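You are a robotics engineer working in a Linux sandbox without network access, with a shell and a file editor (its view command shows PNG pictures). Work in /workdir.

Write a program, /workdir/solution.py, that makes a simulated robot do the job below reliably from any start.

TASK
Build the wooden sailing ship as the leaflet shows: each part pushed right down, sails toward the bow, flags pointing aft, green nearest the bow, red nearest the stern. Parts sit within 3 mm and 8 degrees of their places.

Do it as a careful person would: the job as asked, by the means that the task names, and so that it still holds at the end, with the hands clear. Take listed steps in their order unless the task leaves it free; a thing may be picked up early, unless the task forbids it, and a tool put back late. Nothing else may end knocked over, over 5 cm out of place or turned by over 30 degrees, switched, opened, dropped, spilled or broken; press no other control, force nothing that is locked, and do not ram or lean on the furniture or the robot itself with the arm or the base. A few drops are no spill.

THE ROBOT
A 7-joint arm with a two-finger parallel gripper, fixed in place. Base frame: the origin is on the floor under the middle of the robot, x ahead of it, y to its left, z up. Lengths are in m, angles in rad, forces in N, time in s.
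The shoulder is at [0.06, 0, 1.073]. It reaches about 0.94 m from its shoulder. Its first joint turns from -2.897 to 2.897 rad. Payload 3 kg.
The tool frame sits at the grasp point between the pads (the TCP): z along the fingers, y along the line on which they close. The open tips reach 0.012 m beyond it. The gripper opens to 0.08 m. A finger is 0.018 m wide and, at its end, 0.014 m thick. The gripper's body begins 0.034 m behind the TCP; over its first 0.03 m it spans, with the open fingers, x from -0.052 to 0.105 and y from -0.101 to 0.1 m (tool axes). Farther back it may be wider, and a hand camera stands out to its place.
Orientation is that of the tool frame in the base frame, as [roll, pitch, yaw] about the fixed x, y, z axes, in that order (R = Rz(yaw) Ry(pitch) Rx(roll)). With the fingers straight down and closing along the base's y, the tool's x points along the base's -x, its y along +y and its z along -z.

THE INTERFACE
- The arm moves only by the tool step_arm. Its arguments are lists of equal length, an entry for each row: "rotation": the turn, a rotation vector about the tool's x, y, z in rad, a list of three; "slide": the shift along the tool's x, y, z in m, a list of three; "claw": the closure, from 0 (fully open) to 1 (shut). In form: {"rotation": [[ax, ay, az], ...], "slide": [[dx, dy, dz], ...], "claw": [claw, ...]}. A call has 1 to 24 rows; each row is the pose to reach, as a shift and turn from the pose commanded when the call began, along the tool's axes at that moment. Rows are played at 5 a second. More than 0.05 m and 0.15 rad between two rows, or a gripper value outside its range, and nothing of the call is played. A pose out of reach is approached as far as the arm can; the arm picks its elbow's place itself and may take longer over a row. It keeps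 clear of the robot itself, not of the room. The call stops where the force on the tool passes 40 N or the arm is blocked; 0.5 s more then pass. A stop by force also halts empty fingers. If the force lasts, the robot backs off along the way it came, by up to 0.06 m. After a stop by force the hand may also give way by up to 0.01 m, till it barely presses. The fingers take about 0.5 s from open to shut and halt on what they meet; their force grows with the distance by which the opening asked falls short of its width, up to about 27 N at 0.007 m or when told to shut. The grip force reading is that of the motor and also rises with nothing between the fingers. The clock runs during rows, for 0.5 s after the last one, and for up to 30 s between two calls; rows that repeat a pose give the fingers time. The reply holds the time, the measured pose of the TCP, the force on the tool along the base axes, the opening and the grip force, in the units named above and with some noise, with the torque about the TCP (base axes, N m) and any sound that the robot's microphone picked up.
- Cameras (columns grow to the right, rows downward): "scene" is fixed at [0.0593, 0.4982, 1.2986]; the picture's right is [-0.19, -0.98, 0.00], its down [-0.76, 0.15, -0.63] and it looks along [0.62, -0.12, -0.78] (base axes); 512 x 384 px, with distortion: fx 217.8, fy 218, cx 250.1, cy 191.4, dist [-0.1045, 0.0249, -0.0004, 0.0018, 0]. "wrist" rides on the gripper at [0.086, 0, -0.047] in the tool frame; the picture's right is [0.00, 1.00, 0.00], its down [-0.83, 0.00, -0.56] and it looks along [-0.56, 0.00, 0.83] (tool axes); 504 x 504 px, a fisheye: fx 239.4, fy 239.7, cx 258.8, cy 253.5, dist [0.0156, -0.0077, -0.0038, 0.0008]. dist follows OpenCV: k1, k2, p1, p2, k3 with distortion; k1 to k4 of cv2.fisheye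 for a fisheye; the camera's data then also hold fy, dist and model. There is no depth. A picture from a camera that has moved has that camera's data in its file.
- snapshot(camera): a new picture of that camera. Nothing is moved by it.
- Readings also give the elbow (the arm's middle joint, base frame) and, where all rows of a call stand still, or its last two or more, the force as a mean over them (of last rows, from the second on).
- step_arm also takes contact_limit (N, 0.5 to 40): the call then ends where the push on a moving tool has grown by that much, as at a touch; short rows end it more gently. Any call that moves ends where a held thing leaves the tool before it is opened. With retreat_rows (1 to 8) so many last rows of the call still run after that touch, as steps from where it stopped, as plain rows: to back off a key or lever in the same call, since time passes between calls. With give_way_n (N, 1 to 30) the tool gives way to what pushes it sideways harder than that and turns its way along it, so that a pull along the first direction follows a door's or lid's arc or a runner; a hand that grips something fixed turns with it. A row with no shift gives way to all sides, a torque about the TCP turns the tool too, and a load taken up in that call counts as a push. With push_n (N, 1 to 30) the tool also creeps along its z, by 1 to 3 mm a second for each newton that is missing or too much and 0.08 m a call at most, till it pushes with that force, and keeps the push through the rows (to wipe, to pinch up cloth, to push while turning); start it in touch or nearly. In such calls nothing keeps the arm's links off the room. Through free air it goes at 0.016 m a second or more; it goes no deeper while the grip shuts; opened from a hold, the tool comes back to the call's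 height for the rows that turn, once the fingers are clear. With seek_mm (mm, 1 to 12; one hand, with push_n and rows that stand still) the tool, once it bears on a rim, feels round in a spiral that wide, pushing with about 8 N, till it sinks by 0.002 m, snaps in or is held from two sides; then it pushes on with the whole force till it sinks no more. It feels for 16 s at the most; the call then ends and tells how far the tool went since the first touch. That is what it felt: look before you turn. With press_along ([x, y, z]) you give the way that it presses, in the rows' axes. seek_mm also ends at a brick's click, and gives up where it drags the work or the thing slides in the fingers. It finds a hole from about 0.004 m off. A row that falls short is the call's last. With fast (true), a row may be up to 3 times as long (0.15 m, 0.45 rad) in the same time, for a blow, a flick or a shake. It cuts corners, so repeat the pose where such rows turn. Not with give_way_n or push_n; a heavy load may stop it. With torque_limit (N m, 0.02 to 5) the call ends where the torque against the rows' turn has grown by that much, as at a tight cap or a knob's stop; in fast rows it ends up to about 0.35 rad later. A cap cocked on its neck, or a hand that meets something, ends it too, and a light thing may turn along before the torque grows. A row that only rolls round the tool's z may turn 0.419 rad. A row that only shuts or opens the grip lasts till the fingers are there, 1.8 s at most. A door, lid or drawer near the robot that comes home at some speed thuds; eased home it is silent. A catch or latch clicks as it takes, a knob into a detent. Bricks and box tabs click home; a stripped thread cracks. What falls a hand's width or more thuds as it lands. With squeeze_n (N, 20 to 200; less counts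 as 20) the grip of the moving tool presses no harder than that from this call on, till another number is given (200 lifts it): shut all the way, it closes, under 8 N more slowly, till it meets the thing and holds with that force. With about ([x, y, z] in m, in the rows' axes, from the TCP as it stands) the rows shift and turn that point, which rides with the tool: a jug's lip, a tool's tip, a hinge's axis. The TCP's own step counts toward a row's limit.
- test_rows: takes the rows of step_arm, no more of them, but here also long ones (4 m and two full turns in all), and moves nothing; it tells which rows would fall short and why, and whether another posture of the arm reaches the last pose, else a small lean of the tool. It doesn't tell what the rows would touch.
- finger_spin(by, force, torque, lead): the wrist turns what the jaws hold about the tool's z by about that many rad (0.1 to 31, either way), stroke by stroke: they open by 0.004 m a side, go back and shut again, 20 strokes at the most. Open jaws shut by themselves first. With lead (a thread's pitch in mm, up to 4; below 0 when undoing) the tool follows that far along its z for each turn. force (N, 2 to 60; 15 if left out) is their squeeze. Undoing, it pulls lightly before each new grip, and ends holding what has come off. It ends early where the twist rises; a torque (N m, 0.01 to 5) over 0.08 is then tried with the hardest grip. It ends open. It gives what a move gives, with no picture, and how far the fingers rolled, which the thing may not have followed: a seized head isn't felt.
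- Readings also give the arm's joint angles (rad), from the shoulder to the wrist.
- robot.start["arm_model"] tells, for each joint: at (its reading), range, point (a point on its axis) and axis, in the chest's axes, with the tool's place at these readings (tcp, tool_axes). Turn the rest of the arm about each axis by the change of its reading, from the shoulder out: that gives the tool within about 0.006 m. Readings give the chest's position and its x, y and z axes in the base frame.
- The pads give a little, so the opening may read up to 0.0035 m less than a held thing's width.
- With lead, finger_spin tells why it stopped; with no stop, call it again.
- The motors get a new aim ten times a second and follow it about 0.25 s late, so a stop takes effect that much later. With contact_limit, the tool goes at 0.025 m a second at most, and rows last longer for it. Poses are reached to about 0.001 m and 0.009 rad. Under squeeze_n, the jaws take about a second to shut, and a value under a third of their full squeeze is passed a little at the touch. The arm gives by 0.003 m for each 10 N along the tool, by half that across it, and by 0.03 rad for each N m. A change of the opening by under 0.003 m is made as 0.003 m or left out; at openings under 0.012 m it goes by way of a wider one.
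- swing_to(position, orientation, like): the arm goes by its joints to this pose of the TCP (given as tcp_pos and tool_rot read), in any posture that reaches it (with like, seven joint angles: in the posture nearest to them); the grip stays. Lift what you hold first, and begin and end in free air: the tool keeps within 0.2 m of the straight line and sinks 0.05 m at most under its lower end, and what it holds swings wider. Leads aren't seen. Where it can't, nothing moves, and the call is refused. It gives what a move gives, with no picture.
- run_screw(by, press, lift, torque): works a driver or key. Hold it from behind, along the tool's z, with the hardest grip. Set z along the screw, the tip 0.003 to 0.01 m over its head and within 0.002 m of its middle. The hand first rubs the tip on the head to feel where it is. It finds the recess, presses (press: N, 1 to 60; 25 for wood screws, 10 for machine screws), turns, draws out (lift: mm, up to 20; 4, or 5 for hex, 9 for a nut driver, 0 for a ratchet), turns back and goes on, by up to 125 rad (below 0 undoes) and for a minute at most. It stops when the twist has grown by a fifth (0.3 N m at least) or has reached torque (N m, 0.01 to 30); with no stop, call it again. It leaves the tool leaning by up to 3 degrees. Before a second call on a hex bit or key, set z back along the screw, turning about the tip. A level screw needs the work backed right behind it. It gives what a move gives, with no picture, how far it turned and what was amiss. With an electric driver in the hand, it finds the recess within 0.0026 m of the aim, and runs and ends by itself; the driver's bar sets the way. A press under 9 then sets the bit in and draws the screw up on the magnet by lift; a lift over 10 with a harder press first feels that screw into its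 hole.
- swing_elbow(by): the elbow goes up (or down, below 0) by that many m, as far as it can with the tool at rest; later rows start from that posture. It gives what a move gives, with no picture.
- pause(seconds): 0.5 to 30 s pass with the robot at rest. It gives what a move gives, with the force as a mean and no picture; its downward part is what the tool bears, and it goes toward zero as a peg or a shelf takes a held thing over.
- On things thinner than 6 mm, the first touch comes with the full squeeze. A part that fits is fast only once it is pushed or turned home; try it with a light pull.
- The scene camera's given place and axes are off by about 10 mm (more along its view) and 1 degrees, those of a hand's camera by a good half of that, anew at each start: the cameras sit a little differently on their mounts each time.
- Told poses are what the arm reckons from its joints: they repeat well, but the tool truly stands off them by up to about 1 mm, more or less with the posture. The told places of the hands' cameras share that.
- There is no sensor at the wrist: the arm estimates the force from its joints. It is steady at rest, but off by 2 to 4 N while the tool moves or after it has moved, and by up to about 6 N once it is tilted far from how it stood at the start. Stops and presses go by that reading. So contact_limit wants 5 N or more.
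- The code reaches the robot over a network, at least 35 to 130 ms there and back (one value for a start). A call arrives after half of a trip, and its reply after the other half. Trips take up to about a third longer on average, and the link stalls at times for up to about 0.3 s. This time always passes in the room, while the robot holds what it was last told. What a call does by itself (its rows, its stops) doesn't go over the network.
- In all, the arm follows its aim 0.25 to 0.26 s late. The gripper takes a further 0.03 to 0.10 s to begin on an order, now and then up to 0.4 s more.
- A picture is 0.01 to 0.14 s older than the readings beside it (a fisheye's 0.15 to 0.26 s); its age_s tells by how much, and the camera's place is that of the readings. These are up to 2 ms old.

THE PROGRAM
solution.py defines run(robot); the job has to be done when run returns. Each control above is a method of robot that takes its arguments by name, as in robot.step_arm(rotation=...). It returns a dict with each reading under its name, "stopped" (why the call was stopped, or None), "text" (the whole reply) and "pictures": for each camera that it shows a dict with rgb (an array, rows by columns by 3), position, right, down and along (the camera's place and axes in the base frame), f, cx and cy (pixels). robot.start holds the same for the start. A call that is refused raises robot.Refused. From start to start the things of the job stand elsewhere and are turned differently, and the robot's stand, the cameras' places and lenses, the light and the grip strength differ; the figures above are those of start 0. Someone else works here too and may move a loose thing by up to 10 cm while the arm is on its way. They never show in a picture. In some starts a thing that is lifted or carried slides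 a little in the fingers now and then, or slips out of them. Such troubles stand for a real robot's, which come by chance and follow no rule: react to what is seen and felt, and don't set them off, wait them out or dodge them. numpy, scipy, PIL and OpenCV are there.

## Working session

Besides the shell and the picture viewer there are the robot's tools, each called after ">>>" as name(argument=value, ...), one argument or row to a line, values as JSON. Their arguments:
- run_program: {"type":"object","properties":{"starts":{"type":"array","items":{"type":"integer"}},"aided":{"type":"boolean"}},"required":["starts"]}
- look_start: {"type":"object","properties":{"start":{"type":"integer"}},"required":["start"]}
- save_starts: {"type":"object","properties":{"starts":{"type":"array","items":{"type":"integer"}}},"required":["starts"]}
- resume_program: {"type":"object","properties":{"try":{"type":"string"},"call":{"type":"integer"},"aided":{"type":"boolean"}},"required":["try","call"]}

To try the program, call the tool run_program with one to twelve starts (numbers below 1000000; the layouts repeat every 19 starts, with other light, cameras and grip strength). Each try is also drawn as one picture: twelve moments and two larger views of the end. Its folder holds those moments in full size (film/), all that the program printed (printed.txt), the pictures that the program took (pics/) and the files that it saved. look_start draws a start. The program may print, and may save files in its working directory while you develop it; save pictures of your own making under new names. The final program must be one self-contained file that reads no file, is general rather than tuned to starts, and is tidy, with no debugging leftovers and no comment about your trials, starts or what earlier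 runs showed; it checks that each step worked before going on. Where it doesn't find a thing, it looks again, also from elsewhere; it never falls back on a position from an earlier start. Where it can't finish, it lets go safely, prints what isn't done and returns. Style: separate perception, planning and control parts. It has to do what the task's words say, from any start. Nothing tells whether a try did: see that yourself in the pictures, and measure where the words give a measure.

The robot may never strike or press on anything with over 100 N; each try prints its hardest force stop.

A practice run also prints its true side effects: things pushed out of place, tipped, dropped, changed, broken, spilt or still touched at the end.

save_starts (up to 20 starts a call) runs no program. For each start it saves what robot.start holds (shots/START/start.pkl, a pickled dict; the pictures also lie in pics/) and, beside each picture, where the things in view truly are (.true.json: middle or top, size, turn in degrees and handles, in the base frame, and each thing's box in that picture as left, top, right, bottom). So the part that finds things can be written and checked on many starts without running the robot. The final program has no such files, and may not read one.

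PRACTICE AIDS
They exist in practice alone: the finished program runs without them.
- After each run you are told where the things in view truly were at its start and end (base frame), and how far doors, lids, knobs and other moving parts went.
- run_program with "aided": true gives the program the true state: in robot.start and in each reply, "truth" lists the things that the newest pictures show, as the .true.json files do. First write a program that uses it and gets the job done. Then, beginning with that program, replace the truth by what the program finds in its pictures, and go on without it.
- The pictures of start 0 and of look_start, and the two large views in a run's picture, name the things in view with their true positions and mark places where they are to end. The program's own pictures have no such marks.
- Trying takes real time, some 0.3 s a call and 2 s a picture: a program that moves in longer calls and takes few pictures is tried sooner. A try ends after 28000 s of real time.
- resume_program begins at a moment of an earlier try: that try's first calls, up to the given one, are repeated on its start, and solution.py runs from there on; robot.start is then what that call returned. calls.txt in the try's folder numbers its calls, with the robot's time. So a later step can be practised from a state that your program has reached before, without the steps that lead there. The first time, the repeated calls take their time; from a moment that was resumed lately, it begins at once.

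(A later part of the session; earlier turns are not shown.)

>>> run_program(
  starts=[40,50,58,62,45,46,48,53],
  aided=true,
)

```text
start 40: the program ran to its end; ended at 3259 s after 2079 calls; force stops 1, the hardest at 40 N; side effects: kit fore small on the floor; picture: runs/018_start40/film.png
truly, at the start (base frame, m): ship hull middle [0.427, 0.492, 0.791], turned -45.0 degrees; ship cabin middle [0.19, 0.432, 0.759], turned 163.0 degrees; ship helm middle [0.514, 0.605, 0.759], turned 90.0 degrees; lifeboat middle [0.37, 0.381, 0.748], turned 141.0 degrees; model cannon middle [0.337, 0.305, 0.751], turned -113.0 degrees; model cannon middle [0.451, 0.261, 0.751], turned -170.0 degrees; short mast middle [0.226, 0.766, 0.803], turned -68.0 degrees; large sail middle [0.069, 0.694, 0.784], turned -55.0 degrees; topmast middle [0.659, 0.459, 0.783], turned 115.0 degrees; small sail middle [0.358, 0.196, 0.761], turned 110.0 degrees; red flag middle [0.409, 0.304, 0.758], turned -11.0 degrees; long mast middle [0.207, 0.813, 0.813], turned -68.0 degrees; large sail middle [0.1, 0.649, 0.784], turned -55.0 degrees; topmast middle [0.702, 0.29, 0.783], turned 83.0 degrees; small sail middle [0.517, 0.147, 0.779], turned -34.0 degrees; yellow flag middle [0.208, 0.566, 0.758], turned -90.0 degrees
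truly, at the end (base frame, m): ship hull middle [0.427, 0.491, 0.791], turned -45.0 degrees; ship cabin middle [0.301, 0.618, 0.829], turned -45.0 degrees; ship helm middle [0.309, 0.61, 0.859], turned 135.0 degrees; lifeboat middle [0.376, 0.543, 0.818], turned 135.0 degrees; model cannon middle [0.426, 0.453, 0.821], turned -45.0 degrees; model cannon middle [0.466, 0.492, 0.821], turned 135.0 degrees; short mast middle [0.343, 0.576, 0.851], turned -45.0 degrees; large sail middle [0.346, 0.574, 0.866], turned -45.0 degrees; topmast middle [0.343, 0.577, 0.936], turned -45.0 degrees; red flag middle [0.409, 0.304, 0.758], turned -11.0 degrees; long mast middle [0.41, 0.509, 0.861], turned -135.0 degrees; large sail middle [0.483, 0.435, 0.866], turned -45.0 degrees; topmast middle [0.48, 0.438, 0.936], turned 135.0 degrees; small sail middle [0.483, 0.436, 0.946], turned -45.0 degrees; yellow flag middle [0.208, 0.566, 0.758], turned -90.0 degrees; short mast middle [0.48, 0.438, 0.851], turned 45.0 degrees
Stopped, as too much went wrong.
Not fitted: small sail in the middle, small sail at the stern, green flag, yellow flag, red flag

start 50: the program ran to its end; ended at 3875 s after 2795 calls; force stops 0; side effects: none; picture: runs/018_start50/film.png
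truly, at the start (base frame, m): ship hull middle [0.52, 0.542, 0.791], turned -51.0 degrees; ship cabin middle [0.312, 0.493, 0.759], turned 47.0 degrees; ship helm middle [0.22, 0.476, 0.759], turned 28.0 degrees; lifeboat middle [0.241, 0.652, 0.748], turned 175.0 degrees; model cannon middle [0.501, 0.157, 0.751], turned -49.0 degrees; model cannon middle [0.493, 0.424, 0.751], turned -180.0 degrees; short mast middle [0.312, 0.791, 0.803], turned -33.0 degrees; large sail middle [0.109, 0.762, 0.766], turned 151.0 degrees; topmast middle [0.712, 0.357, 0.783], turned 4.0 degrees; small sail middle [0.488, 0.247, 0.748], turned 107.0 degrees; red flag middle [0.411, 0.471, 0.758], turned -135.0 degrees; long mast middle [0.27, 0.819, 0.813], turned -33.0 degrees; large sail middle [0.156, 0.63, 0.784], turned -35.0 degrees; topmast middle [0.561, 0.094, 0.783], turned -135.0 degrees; small sail middle [0.614, 0.171, 0.779], turned -45.0 degrees; yellow flag middle [0.286, 0.427, 0.758], turned -164.0 degrees
truly, at the end (base frame, m): ship hull middle [0.52, 0.542, 0.791], turned -51.0 degrees; ship cabin middle [0.408, 0.681, 0.829], turned -51.0 degrees; ship helm middle [0.416, 0.672, 0.859], turned -51.0 degrees; lifeboat middle [0.475, 0.598, 0.818], turned 129.0 degrees; model cannon middle [0.515, 0.503, 0.821], turned -52.0 degrees; model cannon middle [0.559, 0.539, 0.821], turned 130.0 degrees; short mast middle [0.445, 0.635, 0.851], turned -141.0 degrees; large sail middle [0.315, 0.527, 0.766], turned 119.0 degrees; topmast middle [0.712, 0.357, 0.783], turned 4.0 degrees; small sail middle [0.488, 0.247, 0.748], turned 107.0 degrees; red flag middle [0.411, 0.471, 0.758], turned -135.0 degrees; long mast middle [0.505, 0.562, 0.861], turned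 -141.0 degrees; large sail middle [0.57, 0.48, 0.866], turned -51.0 degrees; topmast middle [0.561, 0.094, 0.783], turned -135.0 degrees; small sail middle [0.614, 0.171, 0.779], turned -45.0 degrees; yellow flag middle [0.286, 0.427, 0.758], turned -164.0 degrees
Stopped, as too much went wrong.
Not fitted: large sail at the stern, topmast at the bow, topmast in the middle, topmast at the stern, small sail at the bow, small sail in the middle, small sail at the stern, green flag, yellow flag, red flag

start 58: the program ran to its end; ended at 1025 s after 723 calls; force stops 0; side effects: none; picture: runs/018_start58/film.png
truly, at the start (base frame, m): ship hull middle [0.352, 0.564, 0.791], turned -38.0 degrees; ship cabin middle [0.155, 0.529, 0.759], turned -160.0 degrees; ship helm middle [-0.086, 0.754, 0.759], turned -3.0 degrees; lifeboat middle [0.446, 0.303, 0.748], turned -44.0 degrees; model cannon middle [0.242, 0.325, 0.751], turned 34.0 degrees; model cannon middle [0.199, 0.419, 0.751], turned -173.0 degrees; short mast middle [0.099, 0.82, 0.803], turned -44.0 degrees; large sail middle [-0.008, 0.708, 0.772], turned -91.0 degrees; topmast middle [0.649, 0.345, 0.783], turned -65.0 degrees; small sail middle [0.298, 0.239, 0.748], turned -165.0 degrees; red flag middle [0.378, 0.358, 0.758], turned 28.0 degrees; long mast middle [0.063, 0.854, 0.813], turned -44.0 degrees; large sail middle [-0.011, 0.645, 0.784], turned -43.0 degrees; topmast middle [0.344, 0.412, 0.783], turned -94.0 degrees; small sail middle [0.453, 0.207, 0.779], turned -42.0 degrees; yellow flag middle [0.288, 0.356, 0.758], turned 148.0 degrees
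truly, at the end (base frame, m): ship hull middle [0.351, 0.564, 0.791], turned -39.0 degrees; ship cabin middle [0.211, 0.675, 0.829], turned -39.0 degrees; ship helm middle [0.221, 0.668, 0.859], turned -39.0 degrees; lifeboat middle [0.295, 0.609, 0.818], turned 141.0 degrees; model cannon middle [0.39, 0.569, 0.821], turned 141.0 degrees; model cannon middle [0.355, 0.525, 0.821], turned -38.0 degrees; short mast middle [0.258, 0.638, 0.851], turned 51.0 degrees; large sail middle [-0.008, 0.708, 0.772], turned -91.0 degrees; topmast middle [0.649, 0.345, 0.783], turned -65.0 degrees; small sail middle [0.131, 0.519, 0.748], turned 30.0 degrees; red flag middle [0.378, 0.358, 0.758], turned 28.0 degrees; long mast middle [0.332, 0.579, 0.861], turned -39.0 degrees; large sail middle [0.413, 0.514, 0.866], turned -39.0 degrees; topmast middle [0.344, 0.412, 0.783], turned -94.0 degrees; small sail middle [0.453, 0.207, 0.779], turned -42.0 degrees; yellow flag middle [0.288, 0.356, 0.758], turned 148.0 degrees
Stopped, as a part could not be found or taken.
Not fitted: large sail at the stern, topmast at the bow, topmast in the middle, topmast at the stern, small sail at the bow, small sail in the middle, small sail at the stern, green flag, yellow flag, red flag

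start 62: the program ran to its end; ended at 1510 s after 1166 calls; force stops 0; side effects: none; picture: runs/018_start62/film.png
truly, at the start (base frame, m): ship hull middle [0.38, 0.467, 0.791], turned -45.0 degrees; ship cabin middle [0.166, 0.419, 0.759], turned 42.0 degrees; ship helm middle [0.41, 0.608, 0.759], turned 75.0 degrees; lifeboat middle [0.486, 0.513, 0.748], turned -88.0 degrees; model cannon middle [0.34, 0.319, 0.751], turned -178.0 degrees; model cannon middle [0.597, 0.323, 0.751], turned -34.0 degrees; short mast middle [0.186, 0.784, 0.803], turned -33.0 degrees; large sail middle [0.014, 0.688, 0.784], turned -38.0 degrees; topmast middle [0.471, 0.046, 0.783], turned -131.0 degrees; small sail middle [0.328, 0.249, 0.748], turned -135.0 degrees; red flag middle [0.239, 0.354, 0.758], turned -153.0 degrees; long mast middle [0.144, 0.811, 0.813], turned -33.0 degrees; large sail middle [0.058, 0.654, 0.784], turned -38.0 degrees; topmast middle [0.549, 0.423, 0.783], turned 44.0 degrees; small sail middle [0.479, 0.184, 0.779], turned -57.0 degrees; yellow flag middle [0.231, 0.447, 0.758], turned 170.0 degrees
truly, at the end (base frame, m): ship hull middle [0.38, 0.467, 0.791], turned -45.0 degrees; ship cabin middle [0.253, 0.593, 0.829], turned -45.0 degrees; ship helm middle [0.262, 0.585, 0.859], turned -44.0 degrees; lifeboat middle [0.328, 0.518, 0.818], turned -45.0 degrees; model cannon middle [0.38, 0.428, 0.821], turned -45.0 degrees; model cannon middle [0.419, 0.468, 0.821], turned 135.0 degrees; short mast middle [0.295, 0.551, 0.851], turned -135.0 degrees; large sail middle [0.366, 0.482, 0.886], turned -44.0 degrees; topmast middle [0.434, 0.414, 0.936], turned -135.0 degrees; small sail middle [0.366,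 0.482, 0.966], turned -45.0 degrees; red flag middle [0.289, 0.558, 0.986], turned -44.0 degrees; long mast middle [0.363, 0.484, 0.861], turned -135.0 degrees; large sail middle [0.298, 0.549, 0.866], turned -44.0 degrees; topmast middle [0.296, 0.551, 0.936], turned 136.0 degrees; small sail middle [0.437, 0.411, 0.946], turned -45.0 degrees; yellow flag middle [0.356, 0.491, 1.006], turned -44.0 degrees
The ship is built.

start 45: the program ran to its end; ended at 1564 s after 1171 calls; force stops 0; side effects: none; picture: runs/018_start45/film.png
truly, at the start (base frame, m): ship hull middle [0.534, 0.456, 0.791], turned -45.0 degrees; ship cabin middle [0.649, 0.482, 0.759], turned -47.0 degrees; ship helm middle [0.439, 0.223, 0.759], turned -164.0 degrees; lifeboat middle [0.457, 0.306, 0.748], turned 174.0 degrees; model cannon middle [0.814, 0.445, 0.751], turned 141.0 degrees; model cannon middle [0.375, 0.357, 0.751], turned -177.0 degrees; short mast middle [0.315, 0.728, 0.803], turned -59.0 degrees; large sail middle [0.192, 0.636, 0.784], turned -61.0 degrees; topmast middle [0.603, 0.079, 0.783], turned -131.0 degrees; small sail middle [0.572, 0.205, 0.754], turned -154.0 degrees; red flag middle [0.599, 0.286, 0.758], turned 119.0 degrees; long mast middle [0.289, 0.771, 0.813], turned -59.0 degrees; large sail middle [0.218, 0.588, 0.784], turned -61.0 degrees; topmast middle [0.765, 0.284, 0.783], turned 162.0 degrees; small sail middle [0.649, 0.147, 0.779], turned -53.0 degrees; yellow flag middle [0.386, 0.458, 0.758], turned -30.0 degrees
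truly, at the end (base frame, m): ship hull middle [0.533, 0.456, 0.791], turned -45.0 degrees; ship cabin middle [0.407, 0.583, 0.829], turned -45.0 degrees; ship helm middle [0.415, 0.574, 0.859], turned 135.0 degrees; lifeboat middle [0.482, 0.508, 0.818], turned 135.0 degrees; model cannon middle [0.573, 0.457, 0.821], turned 135.0 degrees; model cannon middle [0.533, 0.417, 0.821], turned -45.0 degrees; large sail middle [0.519, 0.471, 0.886], turned -45.0 degrees; topmast middle [0.449, 0.541, 0.936], turned 45.0 degrees; small sail middle [0.519, 0.471, 0.966], turned -44.0 degrees; red flag middle [0.442, 0.548, 0.986], turned -45.0 degrees; long mast middle [0.516, 0.474, 0.861], turned -134.0 degrees; large sail middle [0.59, 0.401, 0.866], turned -45.0 degrees; topmast middle [0.587, 0.404, 0.936], turned 45.0 degrees; small sail middle [0.59, 0.401, 0.946], turned -45.0 degrees; yellow flag middle [0.51, 0.481, 1.006], turned -44.0 degrees; short mast middle [0.587, 0.403, 0.851], turned 45.0 degrees
The ship is built.

start 46: the program ran to its end; ended at 1155 s after 950 calls; force stops 0; side effects: none; picture: runs/018_start46/film.png
truly, at the start (base frame, m): ship hull middle [0.401, 0.473, 0.791], turned -44.0 degrees; ship cabin middle [0.123, 0.453, 0.759], turned 6.0 degrees; ship helm middle [0.315, 0.415, 0.759], turned 164.0 degrees; lifeboat middle [0.214, 0.341, 0.748], turned 113.0 degrees; model cannon middle [0.515, 0.243, 0.751], turned -12.0 degrees; short mast middle [0.161, 0.699, 0.803], turned -43.0 degrees; large sail middle [-0.039, 0.605, 0.784], turned -40.0 degrees; topmast middle [0.689, 0.36, 0.783], turned -105.0 degrees; small sail middle [0.369, 0.215, 0.748], turned 78.0 degrees; red flag middle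 [0.36, 0.361, 0.758], turned -67.0 degrees; long mast middle [0.124, 0.733, 0.813], turned -43.0 degrees; large sail middle [0.004, 0.57, 0.784], turned -40.0 degrees; topmast middle [0.634, 0.329, 0.783], turned -13.0 degrees; small sail middle [0.476, 0.152, 0.779], turned -45.0 degrees; yellow flag middle [0.231, 0.503, 0.758], turned -61.0 degrees; short mast middle [0.198, 0.665, 0.803], turned -43.0 degrees
truly, at the end (base frame, m): ship hull middle [0.401, 0.473, 0.791], turned -44.0 degrees; ship cabin middle [0.273, 0.598, 0.829], turned -45.0 degrees; ship helm middle [0.282, 0.589, 0.859], turned 135.0 degrees; lifeboat middle [0.349, 0.524, 0.818], turned -44.0 degrees; model cannon middle [0.44, 0.474, 0.821], turned 135.0 degrees; model cannon middle [0.401, 0.434, 0.821], turned -45.0 degrees; large sail middle [0.386, 0.487, 0.886], turned -44.0 degrees; topmast middle [0.384, 0.49, 0.956], turned -44.0 degrees; small sail middle [0.319, 0.554, 0.946], turned -44.0 degrees; red flag middle [0.309, 0.564, 0.986], turned -44.0 degrees; long mast middle [0.384, 0.49, 0.861], turned -134.0 degrees; large sail middle [0.318, 0.554, 0.866], turned -44.0 degrees; topmast middle [0.455, 0.42, 0.936], turned -45.0 degrees; small sail middle [0.386, 0.488, 0.966], turned -44.0 degrees; yellow flag middle [0.376, 0.497, 1.006], turned -44.0 degrees; short mast middle [0.455, 0.42, 0.851], turned -135.0 degrees
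The ship is built.

start 48: the program ran to its end; ended at 1386 s after 1111 calls; force stops 0; side effects: none; picture: runs/018_start48/film.png
truly, at the start (base frame, m): ship hull middle [0.498, 0.492, 0.791], turned -45.0 degrees; ship cabin middle [0.316, 0.52, 0.759], turned 48.0 degrees; ship helm middle [0.524, 0.276, 0.759], turned 51.0 degrees; lifeboat middle [0.392, 0.313, 0.748], turned 53.0 degrees; model cannon middle [0.548, 0.6, 0.751], turned -178.0 degrees; model cannon middle [0.745, 0.451, 0.751], turned -91.0 degrees; short mast middle [0.429, 0.727, 0.803], turned -50.0 degrees; large sail middle [0.193, 0.655, 0.75], turned 6.0 degrees; topmast middle [0.604, 0.041, 0.783], turned 11.0 degrees; small sail middle [0.459, 0.202, 0.748], turned 61.0 degrees; red flag middle [0.405, 0.41, 0.758], turned -160.0 degrees; long mast middle [0.397, 0.766, 0.813], turned -50.0 degrees; large sail middle [0.132, 0.573, 0.785], turned -56.0 degrees; topmast middle [0.793, 0.388, 0.783], turned 132.0 degrees; small sail middle [0.607, 0.27, 0.748], turned 60.0 degrees; yellow flag middle [0.276, 0.464, 0.758], turned 152.0 degrees
truly, at the end (base frame, m): ship hull middle [0.498, 0.492, 0.791], turned -45.0 degrees; ship cabin middle [0.372, 0.618, 0.829], turned -45.0 degrees; ship helm middle [0.381, 0.609, 0.859], turned 135.0 degrees; lifeboat middle [0.447, 0.543, 0.818], turned -45.0 degrees; model cannon middle [0.498, 0.453, 0.821], turned -45.0 degrees; short mast middle [0.414, 0.577, 0.851], turned -135.0 degrees; large sail middle [0.416, 0.574, 0.866], turned -45.0 degrees; topmast middle [0.481, 0.509, 0.956], turned 135.0 degrees; small sail middle [0.484, 0.507, 0.966], turned -45.0 degrees; red flag middle [0.408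, 0.583, 0.986], turned -45.0 degrees; long mast middle [0.481, 0.509, 0.861], turned -135.0 degrees; large sail middle [0.555, 0.436, 0.866], turned -45.0 degrees; topmast middle [0.414, 0.576, 0.936], turned 45.0 degrees; small sail middle [0.417, 0.574, 0.946], turned -45.0 degrees; yellow flag middle [0.474, 0.517, 1.006], turned -45.0 degrees; short mast middle [0.552, 0.438, 0.851], turned -45.0 degrees
The ship is built.

start 53: the program ran to its end; ended at 3061 s after 1946 calls; force stops 1, the hardest at 40 N; side effects: none; picture: runs/018_start53/film.png
truly, at the start (base frame, m): ship hull middle [0.453, 0.409, 0.791], turned -45.0 degrees; ship cabin middle [0.164, 0.444, 0.759], turned 102.0 degrees; ship helm middle [0.424, 0.257, 0.759], turned 114.0 degrees; lifeboat middle [0.245, 0.318, 0.748], turned -148.0 degrees; model cannon middle [0.476, 0.241, 0.751], turned 54.0 degrees; model cannon middle [0.676, 0.226, 0.751], turned -169.0 degrees; short mast middle [0.268, 0.671, 0.803], turned -72.0 degrees; large sail middle [0.132, 0.689, 0.766], turned -167.0 degrees; topmast middle [0.378, 0.303, 0.783], turned -143.0 degrees; small sail middle [0.365, 0.159, 0.761], turned 103.0 degrees; red flag middle [0.398, 0.353, 0.758], turned -50.0 degrees; long mast middle [0.253, 0.718, 0.813], turned -72.0 degrees; large sail middle [0.042, 0.531, 0.784], turned -27.0 degrees; topmast middle [0.616, 0.406, 0.783], turned -153.0 degrees; small sail middle [0.554, 0.086, 0.779], turned -33.0 degrees; yellow flag middle [0.237, 0.486, 0.758], turned -130.0 degrees
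truly, at the end (base frame, m): ship hull middle [0.453, 0.409, 0.791], turned -45.0 degrees; ship cabin middle [0.327, 0.536, 0.829], turned -45.0 degrees; ship helm middle [0.335, 0.528, 0.859], turned -45.0 degrees; lifeboat middle [0.401, 0.461, 0.818], turned 135.0 degrees; model cannon middle [0.492, 0.409, 0.821], turned 135.0 degrees; model cannon middle [0.452, 0.37, 0.821], turned -45.0 degrees; short mast middle [0.368, 0.494, 0.851], turned -45.0 degrees; large sail middle [0.161, 0.637, 0.766], turned 180.0 degrees; topmast middle [0.722, 0.22, 0.783], turned 0.0 degrees; small sail middle [0.365, 0.159, 0.761], turned 103.0 degrees; red flag middle [0.208, 0.405, 0.758], turned 39.0 degrees; long mast middle [0.436, 0.427, 0.861], turned 135.0 degrees; large sail middle [0.438, 0.424, 0.886], turned -45.0 degrees; topmast middle [0.616, 0.406, 0.783], turned -153.0 degrees; small sail middle [0.554, 0.086, 0.779], turned -33.0 degrees; yellow flag middle [0.237, 0.486, 0.758], turned -130.0 degrees
Stopped, as too much went wrong.
Not fitted: large sail at the stern, topmast at the bow, topmast in the middle, topmast at the stern, small sail at the bow, small sail in the middle, small sail at the stern, green flag, yellow flag, red flag
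```

```bash
cd /workdir; for s in 62 45 46 48; do python dev/lg.py 18 $s; done; cat tmp/plan_syn.txt | grep -c .; grep -E "FAIL|TIGHT|NOLAY" tmp/plan_syn.txt | cut -c1-300
```

```text
== 018_start62 ['1165/367 checkpoint cpu 270 mem 250/398'] The ship is built. 
65/32 MOVE cabin@166,420 -> cabin direct 0.1 w58 tilt 0
   92/41 press 6 short 6.0 [-0.8 0. ] [-0.2 -0.3] [-0.2 -0.2] [-0.1 -0.1] [-1.6, -0.2, 2.1]
144/55 MOVE lifeboat@484,514 -> lifeboat 5.0 w39 tilt 15
   156/60 pinch 0.23 open 21.1 2 [-1.1 -1.4 0.9|-8.7 -0.9 33.9]
173/64 MOVE lifeboat@143,466 -> lifeboat direct 0.2 w23 tilt 0
   199/73 press 6 short 6.8 [-0.5 -0.4] [-0.7 0.6] [ 0.3 -0.1] [-0.2 -0.2] [0.8, -0.7, -0.5]
   206/74 press 6 short 6.6 [-0.6 0.2] [-0.6 0.1] [-0.8 0.3] [-0.5 -0.3] [-0.7, -1.5, -0.7]
   213/75 press 6 short 7.8 [-0.2 -0.4] [-0. -0.7] [-0. 0.2] [ 0.2 -0.3] [0.1, 0.4, 1.0]
   220/76 press 6 short 8.4 [-1.3 0.5] [-0.2 -0.5] [-0.2 -0.5] [-0.1 -0.8] [-0.3, -0.8, 0.7]
   227/77 press 6 short 8.4 [-0.9 0.3] [-0.2 0. ] [-0.5 -0.1] [-0.5 -0.3] [0.2, 0.4, 1.0]
   234/78 press 6 short 8.3 [-0.4 0.4] [-0.6 0.4] [-0.2 -0.1] [-0.3 -0.4] [-1.3, 0.2, 1.7]
249/81 MOVE cannon@340,320 -> cannon to starboard direct 0.7 w16 tilt 0
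   276/90 press 6 short 6.9 [-0.5 -1.1] [-0.2 -0.3] [-0.2 -0.2] [-0.3 -0.2] [-0.5, -0.7, 1.0]
   283/91 press 6 short 6.2 [-0. 0.1] [ 0.1 -0.2] [-0.2 -0.2] [-0.3 -0.5] [1.8, -1.4, -0.5]
299/94 MOVE cannon@596,323 -> cannon to port direct 2.9 w16 tilt 9
   328/103 press 6 short 7.4 [-0.7 -0.6] [-0.8 -0.5] [-0.1 0.2] [-0.2 0. ] [-0.3, -0.2, 1.0]
   335/104 press 6 short 7.3 [-0.4 -0.7] [-0.3 -0.7] [ 0.2 -0.1] [ 0.3 -0.4] [-0.4, -2.2, 1.0]
386/118 MOVE long mast@143,810 -> long mast middle direct 0.3 w8 tilt 9
   390/120 audit mast rack@185,784 0.34 2 0.27
421/129 MOVE short mast@185,783 -> short mast stern direct 0.2 w8 tilt 0
   447/138 press 6 short 14.0 [-0.8 -0.4] [-0. 0.4] [-0.1 0.3] [-0.2 -0.2] [-1.8, -0.3, 0.7]
571/174 MOVE topmast@471,47 -> topmast bow direct 0.2 w8 tilt 0
   597/183 press 6 short 13.6 [-1.1 -0.1] [-0.4 -0.6] [0.8 0.5] [0.9 0.9] [0.3, -2.4, 0.5]
   604/184 press 6 short 13.5 [-1.4 -0.8] [-0.4 0.3] [-0.2 0.2] [-0.2 0.2] [2.4, -0.7, -0.3]
   611/185 press 6 short 13.6 [-0.9 -0.3] [-0.6 -0.3] [ 1.1 -0.4] [ 1. -0.3] [0.4, -1.5, 1.7]
   618/186 press 6 short 13.7 [-1.2 -0.5] [-0.3 0.6] [0. 0.6] [-0.1 0.8] [0.6, 0.2, 0.3]
669/200 MOVE topmast@548,424 -> topmast stern direct 1.4 w8 tilt 27
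   692/209 base 0.03 [0.1 -0.1 0|0 0 0] held 0.72 T(0 -1 -0) y-90 t0/1
777/233 MOVE ss a-90 r32@572,143 -> ss stern 12.1 w20 tilt 0
   789/238 pinch 0.04 open 5.0 3 [13.4 -1.8 -0.1|-0.9 -0.8 -34.4]
   792/239 held 0.40 askew [13.4 -1.9 -0.1|-1.0 -0.6 -34.6] T?
   805/242 laid ss a-102 r21@624,208 0.14 [4.5 -6.6 -2.5|12.1 -7.3 10.3] T?
   805/242 search [0.62839497 0.21243443 0.76083444]
   814/246 found ['ss a-90 r32@615,197'] lacking []
814/246 MOVE ss a-90 r32@615,197 -> ss stern 5.0 w0 tilt 0
   821/248 tipped [19.3 -1.4 -28.2|0.1 0.3 0.1] [1.0, -1.4, 0.8]
826/250 MOVE ss a-90 r32@615,198 -> ss stern 5.0 w0 tilt 0
   834/252 tipped [-18.7 0.3 -27.4|0 0.3 0.1] [0.1, 1.2, 0.3]
   839/254 laid ss a-72 r-20@633,191 0.10 [6.3 9.6 3.3|33.8 -36.5 44.4] T?
   839/254 search [0.61706755 0.1883773 0.74668591]
   847/258 found ['ss a-90 r0@616,218'] lacking []
847/258 MOVE ss a-90 r0@616,218 -> ss stern 5.0 w0 tilt 0
   854/260 tipped [0 0.4 -0.6|0.3 0.1 0] [1.7, 0.2, 1.8]
   859/262 laid ss a-42 r0@622,208 0.00 [1.7 -1.9 -1.4|0.1 0 0.1] T?
   859/262 search [0.62192924 0.21115536 0.74668591]
   867/266 found ['ss a-90 r0@604,230'] lacking []
867/266 MOVE ss a-90 r0@604,230 -> ss stern 5.0 w0 tilt 0
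   874/268 tipped [-0.1 0.7 -0.4|0.2 -0.3 0] [0.2, 0.2, 2.8]
   879/270 laid ss a-42 r0@609,220 0.03 [1.0 -2.9 -1.1|-0.3 0 -0.4] T?
   879/270 search [0.61006988 0.22325942 0.74668591]
   887/274 found ['ss a-90 r0@597,237'] lacking []
887/274 MOVE ss a-90 r0@597,237 -> ss stern 5.0 w0 tilt 0
   894/276 tipped [-0.2 0.8 0.4|0 0.2 0.3] [-0.7, 1.6, 1.8]
   899/278 laid ss a-27 r-4@601,235 0.08 [-4.7 2.0 -0.3|-1.1 14.6 5.6] T?
   899/278 search [0.60302766 0.2305485 0.74668591]
   907/282 found ['ss a-90 r0@588,245'] lacking []
907/282 MOVE ss a-90 r0@588,245 -> ss stern 7.0 w0 tilt 0
   914/284 tipped [0.1 0 -0.2|0 0 0] [-0.8, 0.3, 1.0]
   919/286 laid ss a-64 r-14@590,241 0.10 [-6.6 -3.1 0.9|2.9 -23.4 19.9] T?
   919/286 search [0.594341 0.23921217 0.74668591]
   927/290 found ['ss a-90 r0@580,253'] lacking []
927/290 MOVE ss a-90 r0@580,253 -> ss stern 7.0 w0 tilt 0
   934/292 tipped [-0.1 -0.8 0.2|0.2 0 0.2] [-1.2, 0.8, -0.6]
   939/294 laid ss a-28 r-6@583,254 0.10 [-8.2 2.3 -1.1|-1.9 13.8 9.4] T?
   939/294 search [0.58631418 0.2473829 0.74668591]
   947/298 found ['ss a-90 r0@573,262'] lacking []
947/298 MOVE ss a-90 r0@573,262 -> ss stern 7.2 w0 tilt 0
   954/300 tipped [0.3 0.5 -0.3|0.4 0.3 0] [-0.2, -0.3, 1.3]
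   959/302 laid ss a-65 r2@575,266 0.12 [-22.8 5.0 -8.3|1.0 -23.4 -2.1] T?
   959/302 search [0.57846717 0.25574531 0.74668591]
   967/306 found ['ss a-90 r0@565,271'] lacking []
967/306 MOVE ss a-90 r0@565,271 -> ss stern 7.6 w0 tilt 0
   974/308 tipped [0.6 0.3 -0.2|0 0.4 0.2] [-0.4, 0.1, 0.3]
== 018_start45 ['1170/385 checkpoint cpu 318 mem 265/443'] The ship is built. 
65/32 MOVE cabin@649,482 -> cabin direct 1.3 w60 tilt 9
   83/39 SLID 0.16 0.65 [-1.2 0 6.3|0 2.1 0] T(0 -0 2) y-0 t5/2
105/45 MOVE lifeboat@457,307 -> lifeboat direct 0.4 w23 tilt 9
   132/54 press 6 short 6.6 [ 0.9 -0.8] [-0. -0.5] [0.1 0.6] [0.3 0. ] [1.0, -0.1, 1.0]
   139/55 press 6 short 6.7 [ 0.5 -1.1] [-0. -0.7] [0.5 0.1] [ 0.4 -0.2] [1.1, 0.4, 1.4]
   146/56 press 6 short 8.3 [ 0.4 -1.1] [ 0.1 -0.3] [ 0.1 -0.3] [-0.1 -0.5] [-0.7, 1.0, 1.4]
196/70 MOVE cannon@375,359 -> cannon to starboard direct 0.6 w16 tilt 0
   222/79 press 6 short 5.1 [ 0.6 -1.1] [-0.4 0.6] [ 0.2 -0. ] [-0.2 -0.3] [0.2, 2.3, 0.3]
243/84 MOVE cannon@814,446 -> cannon to port 9.0 w16 tilt 27
   261/91 SLID 0.09 0.83 [0.2 -0.1 2.3|0 1.2 0] T(-1 -1 0) y0 t15/13
378/127 MOVE short mast@315,728 -> short mast stern direct 0.2 w8 tilt 0
   405/136 press 6 short 15.6 [ 0.7 -0.5] [-0.8 0.1] [ 0.6 -0.6] [ 0.9 -0.4] [1.2, 0.2, 1.5]
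   412/137 press 6 short 15.4 [-0.3 -0. ] [ 0.6 -0.6] [-0.3 -0. ] [0.1 0.1] [-0.5, -0.9, 2.1]
   419/138 press 6 short 15.5 [ 0.4 -0.6] [ 0. -0.6] [ 0.2 -0.7] [ 0.3 -0.4] [1.2, 1.0, 2.2]
   426/139 press 6 short 13.5 [-0.2 -1.5] [-0.2 -0.4] [0.2 0.4] [0.4 0.1] [-0.1, -0.2, 1.0]
   433/140 press 6 short 15.4 [ 0.9 -1.7] [-0. -0.2] [-0.2 -0. ] [ 0.1 -0.2] [-0.2, 0.3, 2.5]
550/174 MOVE ls a-49 r0@385,349 -> ls stern direct 2.2 w18 tilt 32
   567/181 SLID 0.16 0.81 [-1.3 -0.2 1.9|0 4.0 0.1] T?
699/220 MOVE ss@649,149 -> ss bow direct 1.2 w18 tilt 0
   719/228 SLID 0.32 0.90 [0.1 0.1 2.2|-0.1 -2.9 0.1] T(1 -1 -1) y-0 t3/3
   731/231 press 6 short 25.8 [ 0.6 -0.4] [ 0.4 -0.3] [-0.1 0.2] [0.2 0.2] [0.1, 0.3, 2.2]
   738/232 press 6 short 25.6 [ 0.7 -0.7] [0.3 0.1] [-0.2 0.2] [0.3 0.1] [0.0, -0.3, 2.1]
   745/233 press 6 short 25.3 [-0.2 -0.9] [-0. 0.1] [ 0.1 -0.1] [1. 0.2] [0.4, 0.1, 2.1]
761/236 MOVE ss a-90 r-32@770,175 -> ss middle 5.6 w0 tilt 0
   768/238 tipped [-18.1 -1.7 -28.3|-0.2 0 -0.1] [1.3, 0.8, 2.1]
   773/240 laid ss a-42 r0@780,171 0.03 [0.8 -1.5 -0.9|0.9 0 0.9] T?
   773/240 search [0.77877453 0.17213465 0.74668591]
   775/241 found [] lacking ['ss']
775/241 MOVE ss a-27 r0@574,207 -> ss middle 9.7 w19 tilt 0
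   803/250 laid ss a8 r0@511,257 0.39 [6.5 10 5.6|1.6 51.2 6.1] T(19 3 -3) y1 t43/9
   803/250 search [0.52084076 0.25140926 0.74668591]
   815/256 found ['ss a-42 r0@528,260'] lacking ['ss']
   815/256 found [] lacking ['ss']
815/256 MOVE ss a-42 r0@528,260 -> ss middle direct 2.0 w18 tilt 15
   832/263 SLID 0.30 0.86 [-1.5 0 3.2|0 0.8 0] T(1 -1 -1) y-0 t1/1
   897/290 found ['ss a-90 r-32@769,175'] lacking []
897/290 MOVE ss a-90 r-32@769,175 -> ss stern 5.7 w0 tilt 0
   904/292 tipped [-18.4 -3.3 -28.7|0.1 0.2 0.1] [1.6, -0.1, 0.7]
   909/294 laid ss a-5 r-41@765,172 0.09 [1.2 -0.9 14.3|-29.3 26.6 36.0] T?
   909/294 search [0.77730396 0.17218114 0.74668591]
   911/295 found [] lacking ['ss']
   953/316 found ['ss a-90 r-32@768,175'] lacking []
953/316 MOVE ss a-90 r-32@768,175 -> ss stern 5.8 w0 tilt 0
   961/318 tipped [-17.4 -2.2 -27.0|0.1 0.2 -0.2] [-0.1, 1.1, -0.2]
== 018_start46 ['949/307 checkpoint cpu 153 mem 247/420'] The ship is built. 
   65/32 found 22 lacking ['cannon']
173/65 MOVE cannon@515,243 -> cannon to starboard direct 3.6 w16 tilt 0
   251/97 found [] lacking ['cannon']
251/97 MOVE ss a-42 r0@369,214 -> None 6.6 w29 tilt 13
   268/102 pinch 0.36 open 17.3 2 [0.9 -1.7 0.3|-15.2 1.7 -7.9]
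   286/106 search [0.36899179 0.213679 0.74707188]
   298/112 found ['cannon@351,223'] lacking []
298/112 MOVE cannon@351,223 -> cannon to port direct 4.6 w16 tilt 18
   325/121 press 6 short 7.1 [ 1.3 -0.3] [0.3 0.9] [ 0.1 -0.3] [-0. -0.1] [1.3, -2.0, 0.4]
   332/122 press 6 short 7.1 [ 0. -0.6] [0. 0.6] [ 0.3 -0.4] [-0.1 -0.2] [1.7, -1.1, 1.0]
   339/123 press 6 short 5.9 [1.3 0.1] [ 0. -0.2] [-0. 0.3] [-0.1 0.2] [1.3, -2.4, 2.3]
   346/124 press 6 short 7.5 [ 1.4 -0.2] [0.1 0.1] [0. 0.2] [-0.1 0.1] [1.2, -0.8, 0.8]
820/268 MOVE green flag@296,316 -> green flag direct 0.7 w15 tilt 0
   846/277 press 6 short 13.0 [ 0.5 -0.8] [ 0.3 -0.4] [ 0.2 -0.1] [0.2 0.1] [1.5, 0.3, 1.0]
   853/278 press 6 short 12.2 [-0.4 -1.1] [0.5 0.4] [ 0.4 -0.2] [0.5 0.4] [0.0, 0.7, 0.5]
== 018_start48 ['1110/340 checkpoint cpu 227 mem 253/397'] The ship is built. 
66/32 MOVE cabin@316,520 -> cabin direct 0.4 w58 tilt 9
   94/41 press 6 short 5.8 [-0.5 1. ] [-0.4 -0.2] [ 0.1 -0.2] [0.1 0.6] [-0.5, 1.3, 0.9]
144/55 MOVE helm@523,276 -> helm direct 1.0 w16 tilt 9
   171/64 press 6 short 8.0 [0.1 0.7] [ 0.3 -0.3] [-0.7 0.6] [-0. -0.4] [1.3, 0.2, -0.5]
187/67 MOVE cannon@743,452 -> cannon to starboard 6.5 w24 tilt 15
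   199/72 pinch 0.39 open 15.3 2 [-1.1 -2.7 -1.2|-2.1 -1.2 -23.2]
255/89 MOVE cannon@548,602 -> cannon to port 7.0 w28 tilt 0
   267/94 pinch 0.17 open 15.0 2 [-0.1 0.2 -0.6|-0.7 -2.6 32.3]
317/109 MOVE short mast@460,689 -> short mast bow direct 0.7 w8 tilt 9
   343/118 press 6 short 11.1 [-0.8 0.6] [-0.4 -0.4] [-0.6 -0.4] [-0.2 0.2] [0.5, 0.7, -0.4]
   344/118 press 14 short 11.0 [0.2 0.2] [0.1, 1.4, 3.1]
   351/119 press 6 short 10.5 [-0.6 0.1] [-0.5 0.1] [ 0.5 -0.4] [-0.1 -0.3] [-0.4, 1.0, -1.1]
   352/119 press 14 short 9.8 [0.8 0.6] [0.4, 2.0, 1.4]
   355/120 SLID 0.34 0.83 [0 0 -0.3|0 -2.0 0] T?
   359/120 press 6 short 10.6 [-1.9 0.3] [ 0.8 -0. ] [-0. 0.] [ 0.2 -0.2] [2.0, 1.4, 0.7]
   360/120 press 14 short 10.2 [-0. 0.3] [-0.9, 0.9, 2.2]
   367/121 press 6 short 10.1 [-1.6 -0.7] [ 0.1 -0. ] [ 0.1 -0. ] [-0.3 0.6] [1.5, 0.3, 0.8]
   368/121 press 14 short 10.1 [-0.2 0.9] [0.4, 0.0, 1.6]
   375/122 press 6 short 10.4 [-1.2 -0.4] [ 0.3 -0.2] [ 0.2 -0.1] [ 0.4 -0.2] [1.0, 0.5, 0.7]
   376/122 press 14 short 10.3 [0.6 0.4] [0.6, -0.5, 2.0]
   379/123 SLID 0.54 0.85 [0 0 0|0 -1.8 0] T?
400/128 MOVE long mast@396,765 -> long mast middle direct 0.6 w8 tilt 18
   426/137 press 6 short 14.7 [-0.6 1.2] [ 0.4 -0.4] [ 0.5 -0.4] [-0. 1.3] [0.4, -0.6, -0.2]
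   433/138 press 6 short 14.8 [-0.7 0.3] [-0.8 0.5] [0.5 1. ] [0.2 0.8] [0.3, -0.6, 1.7]
   440/139 press 6 short 14.8 [-0.9 0.2] [-0.7 0.2] [1.1 0.2] [1. 0.3] [0.3, 1.2, 1.5]
   447/140 press 6 short 14.9 [-0.3 0.2] [0.3 0.5] [ 0.6 -0.2] [0.7 0.2] [-0.6, -1.0, 0.9]
498/154 MOVE ls@131,573 -> ls bow direct 1.4 w18 tilt 7
   525/163 press 6 short 25.9 [-0.5 0.7] [-0.4 0.3] [-0.1 0.1] [0.3 0.6] [1.3, 0.9, 1.1]
   532/164 press 6 short 26.0 [0.2 0.9] [-0.5 0.7] [-0.4 0.2] [-0.2 0.4] [0.1, 0.0, 0.9]
   539/165 press 6 short 25.9 [-0.2 1.1] [-0.1 -0. ] [-0.2 -0. ] [0. 0.1] [0.6, 2.0, 0.5]
   546/166 press 6 short 25.6 [-1. 0.2] [0.2 0.6] [-0. 0.9] [0.1 0.8] [0.3, 0.9, 1.3]
562/169 MOVE ls a-37 r0@210,501 -> ls middle direct 5.6 w18 tilt 7
   567/171 audit ls a-56 r5@190,655 0.24 1 0.16
663/200 MOVE topmast@760,283 -> topmast bow direct 0.2 w8 tilt 0
   690/209 press 6 short 13.2 [-0.4 1. ] [0.3 0. ] [0.3 0.5] [-0.4 0.9] [1.0, 1.5, -0.1]
   697/210 press 6 short 13.1 [-0.6 1.1] [-0.9 0.5] [-0.5 -0.3] [-0.1 0. ] [0.1, 0.0, -0.6]
   700/211 base 0.29 [0.1 0.4 0|0 0 0] held 0.81 T?
748/224 MOVE topmast@792,389 -> topmast stern direct 0.6 w8 tilt 9
   770/233 base 0.00 [0 0 0|0 0 0] held 0.86 T(1 -0 1) y0 t0/0
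783/235 MOVE ss@661,117 -> ss bow direct 1.2 w18 tilt 0
   803/243 SLID 0.15 0.91 [0.4 0.1 4.2|0 -3.8 0] T?
824/248 MOVE ss a-42 r0@458,200 -> ss middle direct 1.9 w18 tilt 33
   845/255 SLID 0.18 0.82 [3.1 0.1 5.5|0 -3.5 0] T(2 -1 -1) y0 t4/3
895/270 MOVE ss a-42 r0@493,288 -> ss stern direct 2.0 w18 tilt 24
   922/279 press 6 short 2.7 [-0.4 -0.4] [ 0.7 -0.2] [-0.3 -0.3] [-0. 0.2] [0.3, -0.3, 1.6]
   923/279 press 14 short 2.6 [-0. 0.4] [-0.2, -0.5, 4.1]
1034/312 MOVE red flag@279,472 -> red flag direct 0.8 w15 tilt 9
   1044/317 hull again ['0.82', '0.83', '0.82', '0.82'] [-3.4 -0.5 0|0 0 0]
   1056/321 STOP stopped in row 4: the held thing left the tool; the commanded pose is now the measured one [296.9 496.8 909.6|77.3 -154.2 2.3]
   1056/321 TROUBLE the part slipped out of the fingers
   1056/321 search [0.2969 0.4968 0.9096]
   1066/326 found ['red flag@288,489'] lacking []
37
20 t104 23 regrasp lifeboat w59-> 5.8 t10; aside topmast w8-> 7.4 t17; TIGHT; FAIL large sail at the stern['large sail a-165 r8']; regrasp small sail a-43 r0 w18-> a-42 r0 6.1 t6; regrasp red flag w17-> 7.0 t17
26 t180 25 regrasp lifeboat w39-> 5.7 t14; regrasp cannon w26-> 7.3 t12; regrasp large sail a-51 r0 w18-> a-49 r0 8.3 t17; large sail a-49 r0 direct 3.8; topmast direct 4.2; nudge small sail a-90 r-32 5.8; regrasp small sail a-27 r0 w19-> a-42 r0 9.6 t11; regrasp green flag w23-> 5.0 t6; TIGHT; FAIL
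27 t64 22 regrasp lifeboat w38-> 7.5 t11; regrasp cannon w23-> 5.4 t9; TIGHT; FAIL cannon to port[]; regrasp small sail a-43 r0 w29-> a-42 r0 7.8 t6; green flag direct 4.1
33 t347 22 helm direct 4.3; regrasp lifeboat w66-> 8.7 t18; TIGHT; FAIL cannon to port['cannon']; regrasp large sail a-51 r0 w30-> a-49 r0 9.5 t7; small sail a-27 r0 direct 5.6; red flag direct 3.6; regrasp green flag w13-> 6.9 t30
39 t115 23 regrasp cannon w35-> 6.1 t19; aside large sail w21-> a-49 r0 17.2 t22; TIGHT; regrasp cannon w29-> 7.9 t33; TIGHT; FAIL large sail at the stern['large sail a-165 r8']; regrasp small sail a-43 r0 w18-> a-42 r0 6.1 t5
45 t474 48 TIGHT; regrasp lifeboat w38-> 8.2 t27; aside topmast w8-> 5.3 t46; aside topmast w8-> 8.0 t14; aside topmast w8-> 8.0 t11; aside topmast w8-> 8.0 t11; aside topmast w8-> 8.0 t14; aside topmast w8-> 8.0 t12; aside topmast w8-> 8.0 t11; aside topmast w8-> 8.0 t15; aside topmast w8-> 8.0 t11
46 t71 24 regrasp helm w16-> 5.4 t14; regrasp lifeboat w34-> 6.9 t8; regrasp cannon w37-> 6.1 t7; TIGHT; FAIL cannon to port[]; regrasp small sail a-43 r0 w29-> a-42 r0 7.8 t6; regrasp green flag w30-> 6.8 t14
52 t573 21 regrasp helm w7-> 6.1 t14; regrasp large sail a-51 r0 w30-> a-49 r0 9.5 t8; small sail a-27 r0 direct 5.6; red flag direct 3.7; TIGHT; FAIL yellow flag['yellow flag']
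```

```bash
cd /workdir && python dev/lg.py 18 40 | head -60;  python dev/lg.py 18 58 | head -40
```

```text
== 018_start40 ['2078/692 checkpoint cpu 928 mem 243/454'] ted: small sail in the middle, small sail at the stern, green flag, yellow flag, red flag 
65/32 MOVE cabin@190,433 -> cabin direct 0.1 w58 tilt 0
   92/41 press 6 short 5.8 [-0.6 -0.9] [0.1 0.2] [-0.2 0.3] [-0.2 0.1] [-0.7, -1.0, -0.1]
108/44 MOVE helm@514,606 -> helm direct 3.6 w16 tilt 0
   135/53 press 6 short 6.3 [-0.2 -0.7] [ 0. -0.6] [0.2 0.3] [-0.3 0.1] [0.7, -0.8, -1.4]
   142/54 press 6 short 6.4 [ 0.3 -0.4] [ 0.4 -0.2] [-0.5 0. ] [-0.2 0.1] [-0.5, -1.4, -0.2]
185/66 MOVE lifeboat@217,475 -> lifeboat direct 0.4 w23 tilt 9
   212/75 press 6 short 5.9 [ 0.1 -0.5] [0.5 0.1] [-0.7 0.5] [-0.1 -0.9] [-0.5, 0.2, -0.8]
   219/76 press 6 short 6.2 [-0.3 -1.4] [ 0.3 -0.7] [ 0.3 -0.5] [ 0.2 -0.5] [0.0, 0.0, 0.5]
   226/77 press 6 short 8.0 [-0.9 -0.9] [ 0.5 -0.4] [-0.4 0. ] [-0.2 0.2] [-1.2, -0.6, -0.6]
   233/78 press 6 short 6.4 [-0.7 -0.4] [ 0.1 -0.8] [ 0.2 -0.1] [-0.1 -0.2] [-1.0, -1.4, 0]
   240/79 press 6 short 8.3 [-0.9 -0.3] [ 0.1 -0.7] [0.2 0.3] [0.4 0.5] [-1.2, 0.1, -0.9]
   247/80 press 6 short 8.1 [-0.3 -1.3] [ 0. -0.1] [ 0.1 -0. ] [ 0. -0.3] [0.3, -0.3, 0.6]
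297/94 MOVE cannon@451,262 -> cannon to port direct 1.5 w16 tilt 0
   328/103 press 6 short 6.0 [ 1.1 -0.9] [ 0.5 -0.5] [-0.4 0.1] [ 0.4 -0.6] [-0.6, -1.0, 0.7]
   335/104 press 6 short 6.5 [ 1. -0.1] [-0.4 -0.9] [-0.1 0.2] [ 0.3 -0.2] [-0.1, -0.5, 1.0]
420/129 MOVE short mast@225,767 -> short mast stern direct 0.2 w8 tilt 0
   446/138 press 6 short 12.4 [-0.9 -0.6] [-0.9 -0.9] [ 0.2 -0.2] [ 0.4 -0.2] [-1.1, -0.7, 0]
   453/139 press 6 short 12.3 [-0.2 -1.2] [ 0.1 -0.5] [-0.1 -0.2] [-0.1 -0.2] [0.2, 0.3, -1.3]
   460/140 press 6 short 14.4 [-0.5 -0.7] [-0.1 0.3] [0. 0.2] [0. 0.4] [-1.1, 0.1, 0.3]
584/176 MOVE topmast@702,291 -> topmast bow direct 0.2 w8 tilt 0
   610/185 press 6 short 14.6 [1. 0.1] [-0.9 -0.3] [ 0.8 -0. ] [ 1. -0.1] [-0.6, 0.2, 0.3]
   617/186 press 6 short 14.4 [ 0.2 -1.5] [-0.3 0.3] [ 0.3 -0.1] [0.6 0.3] [0.2, 0.0, 0]
669/200 MOVE topmast@658,460 -> topmast stern direct 0.6 w8 tilt 18
   692/209 base 0.09 [0 0 0|0 0 0] held 0.83 T(0 -1 -1) y-1 t0/0
770/231 MOVE ss a179 r0@710,313 -> ss middle 5.2 w0 tilt 0
   778/233 tipped [-0.6 0 -0.4|0 0.4 0.4] [-0.4, 0.3, -0.5]
   784/235 laid ss a-34 r21@688,281 0.17 [-6.6 -1.3 8.9|-3.0 1.3 -37.3] T?
   784/235 search [0.68500761 0.26987677 0.74668591]
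   790/238 found [] lacking ['ss']
   790/238 found [] lacking ['ss']
817/247 MOVE ss a-179 r0@619,223 -> ss middle 6.1 w0 tilt 0
   826/249 tipped [-0.4 -0.8 -0.2|-0.1 0 -0.3] [0.4, -0.1, 0.1]
   832/251 laid ss a-42 r0@663,198 0.02 [0.6 -0.3 -0.7|-0.4 0 -0.4] T(-32 18 14) y-180 t180/42
   832/251 search [0.66260251 0.19852177 0.74668591]
   840/255 found ['ss a-179 r0@633,216'] lacking ['ss']
840/255 MOVE ss a-179 r0@633,216 -> ss middle 7.1 w0 tilt 0
   848/257 tipped [-0.2 -0.2 -0.4|0 0 -0.2] [-0.7, 0.2, -1.1]
   854/259 laid ss a-42 r0@677,190 0.02 [1.0 -0.2 -0.9|-0.6 0 -0.6] T(-32 18 14) y-180 t180/42
   854/259 search [0.67566845 0.19085358 0.74668591]
   862/263 found ['ss a-179 r0@646,208'] lacking ['ss']
862/263 MOVE ss a-179 r0@646,208 -> ss middle 8.7 w18 tilt 0
   889/272 laid ss a169 r0@707,327 0.25 [-7.9 9.0 8.4|0.7 -10.4 -0.1] T(10 -4 18) y-0 t153/170
   889/272 search [0.71169862 0.31673054 0.760297 ]
   891/273 found [] lacking ['ss']
   891/273 found ['ss a114 r-4@693,290'] lacking ['ss']
895/275 MOVE ss a114 r0@696,291 -> ss stern 7.1 w18 tilt 15
   915/282 TOUCH [2.5 1.0 -13.1|-0.1 -0.1 -0.1] [ 0.382 1. 0.129 1.227 -0.232 1.077 -0.463] [-2.4, 0.4, 1.7]
   916/282 TROUBLE something is way
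   927/285 search [0.66752141 0.27123147 0.75235872]
   933/288 found ['ss a179 r0@729,342'] lacking ['ss']
   933/288 found [] lacking ['ss']
960/297 MOVE ss a179 r0@711,317 -> ss middle 5.2 w0 tilt 0
   968/299 tipped [0.3 0.4 0.5|0 0.1 -0.1] [-0.4, -0.1, -0.5]
   974/301 laid ss a-42 r0@711,370 0.02 [2.0 0.5 -1.9|1.2 0 1.3] T?
   974/301 search [0.71126765 0.36748786 0.74668591]
   976/302 found ['ss a-179 r0@712,335', 'ss a179 r0@669,246'] lacking []
976/302 MOVE ss a-179 r0@712,335 -> ss middle 5.9 w0 tilt 0
   984/304 tipped [-0.7 1.0 0.7|0.2 -0.3 -0.3] [-0.1, -0.9, 0.9]
   990/306 laid ss a-42 r0@711,388 0.02 [2.1 0.1 -2.0|0.7 0 0.7] T?
== 018_start58 ['722/274 checkpoint cpu 249 mem 250/436'] bow, small sail in the middle, small sail at the stern, green flag, yellow flag, red flag 
138/54 MOVE helm@-86,753 -> helm 6.2 w22 tilt 0
   151/59 pinch 0.00 open 1.9 2 [0.4 0.8 0|-0.1 0 -32.2]
   154/60 held 0.00 askew [0.6 0 1.1|0.1 -0.1 -31.8] T(-1 2 0) y180 t0/0
166/63 MOVE helm@142,485 -> helm direct 0.5 w16 tilt 0
   188/72 SLID 0.51 0.82 [0.7 0 -0.1|0 -0.2 0] T(1 1 0) y180 t1/0
236/85 MOVE cannon@242,324 -> cannon to port direct 1.1 w16 tilt 0
   263/94 press 6 short 5.1 [0.6 0.8] [ 1.2 -0.1] [0. 0.5] [0.1 0.2] [0.5, 0.2, 1.2]
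   270/95 press 6 short 5.4 [1.1 0.4] [-0.6 0.5] [ 0.3 -0.2] [0.4 0.2] [0.4, -0.5, 1.6]
286/98 MOVE short mast@134,785 -> short mast bow direct 0.2 w8 tilt 0
   312/107 press 6 short 14.5 [1.1 0.1] [1.2 0.2] [-0.1 0.2] [-0.1 0.4] [-0.3, -0.3, 1.9]
434/143 MOVE ls@30,610 -> ls middle direct 1.3 w18 tilt 0
   512/175 found [] lacking []
512/175 MOVE ss a-42 r0@299,240 -> None 4.6 w18 tilt 6
   540/184 search [0.29913252 0.23956837 0.74743738]
   596/211 found [] lacking []
   638/232 found [] lacking []
   680/253 found [] lacking []
   722/274 found [] lacking []
```

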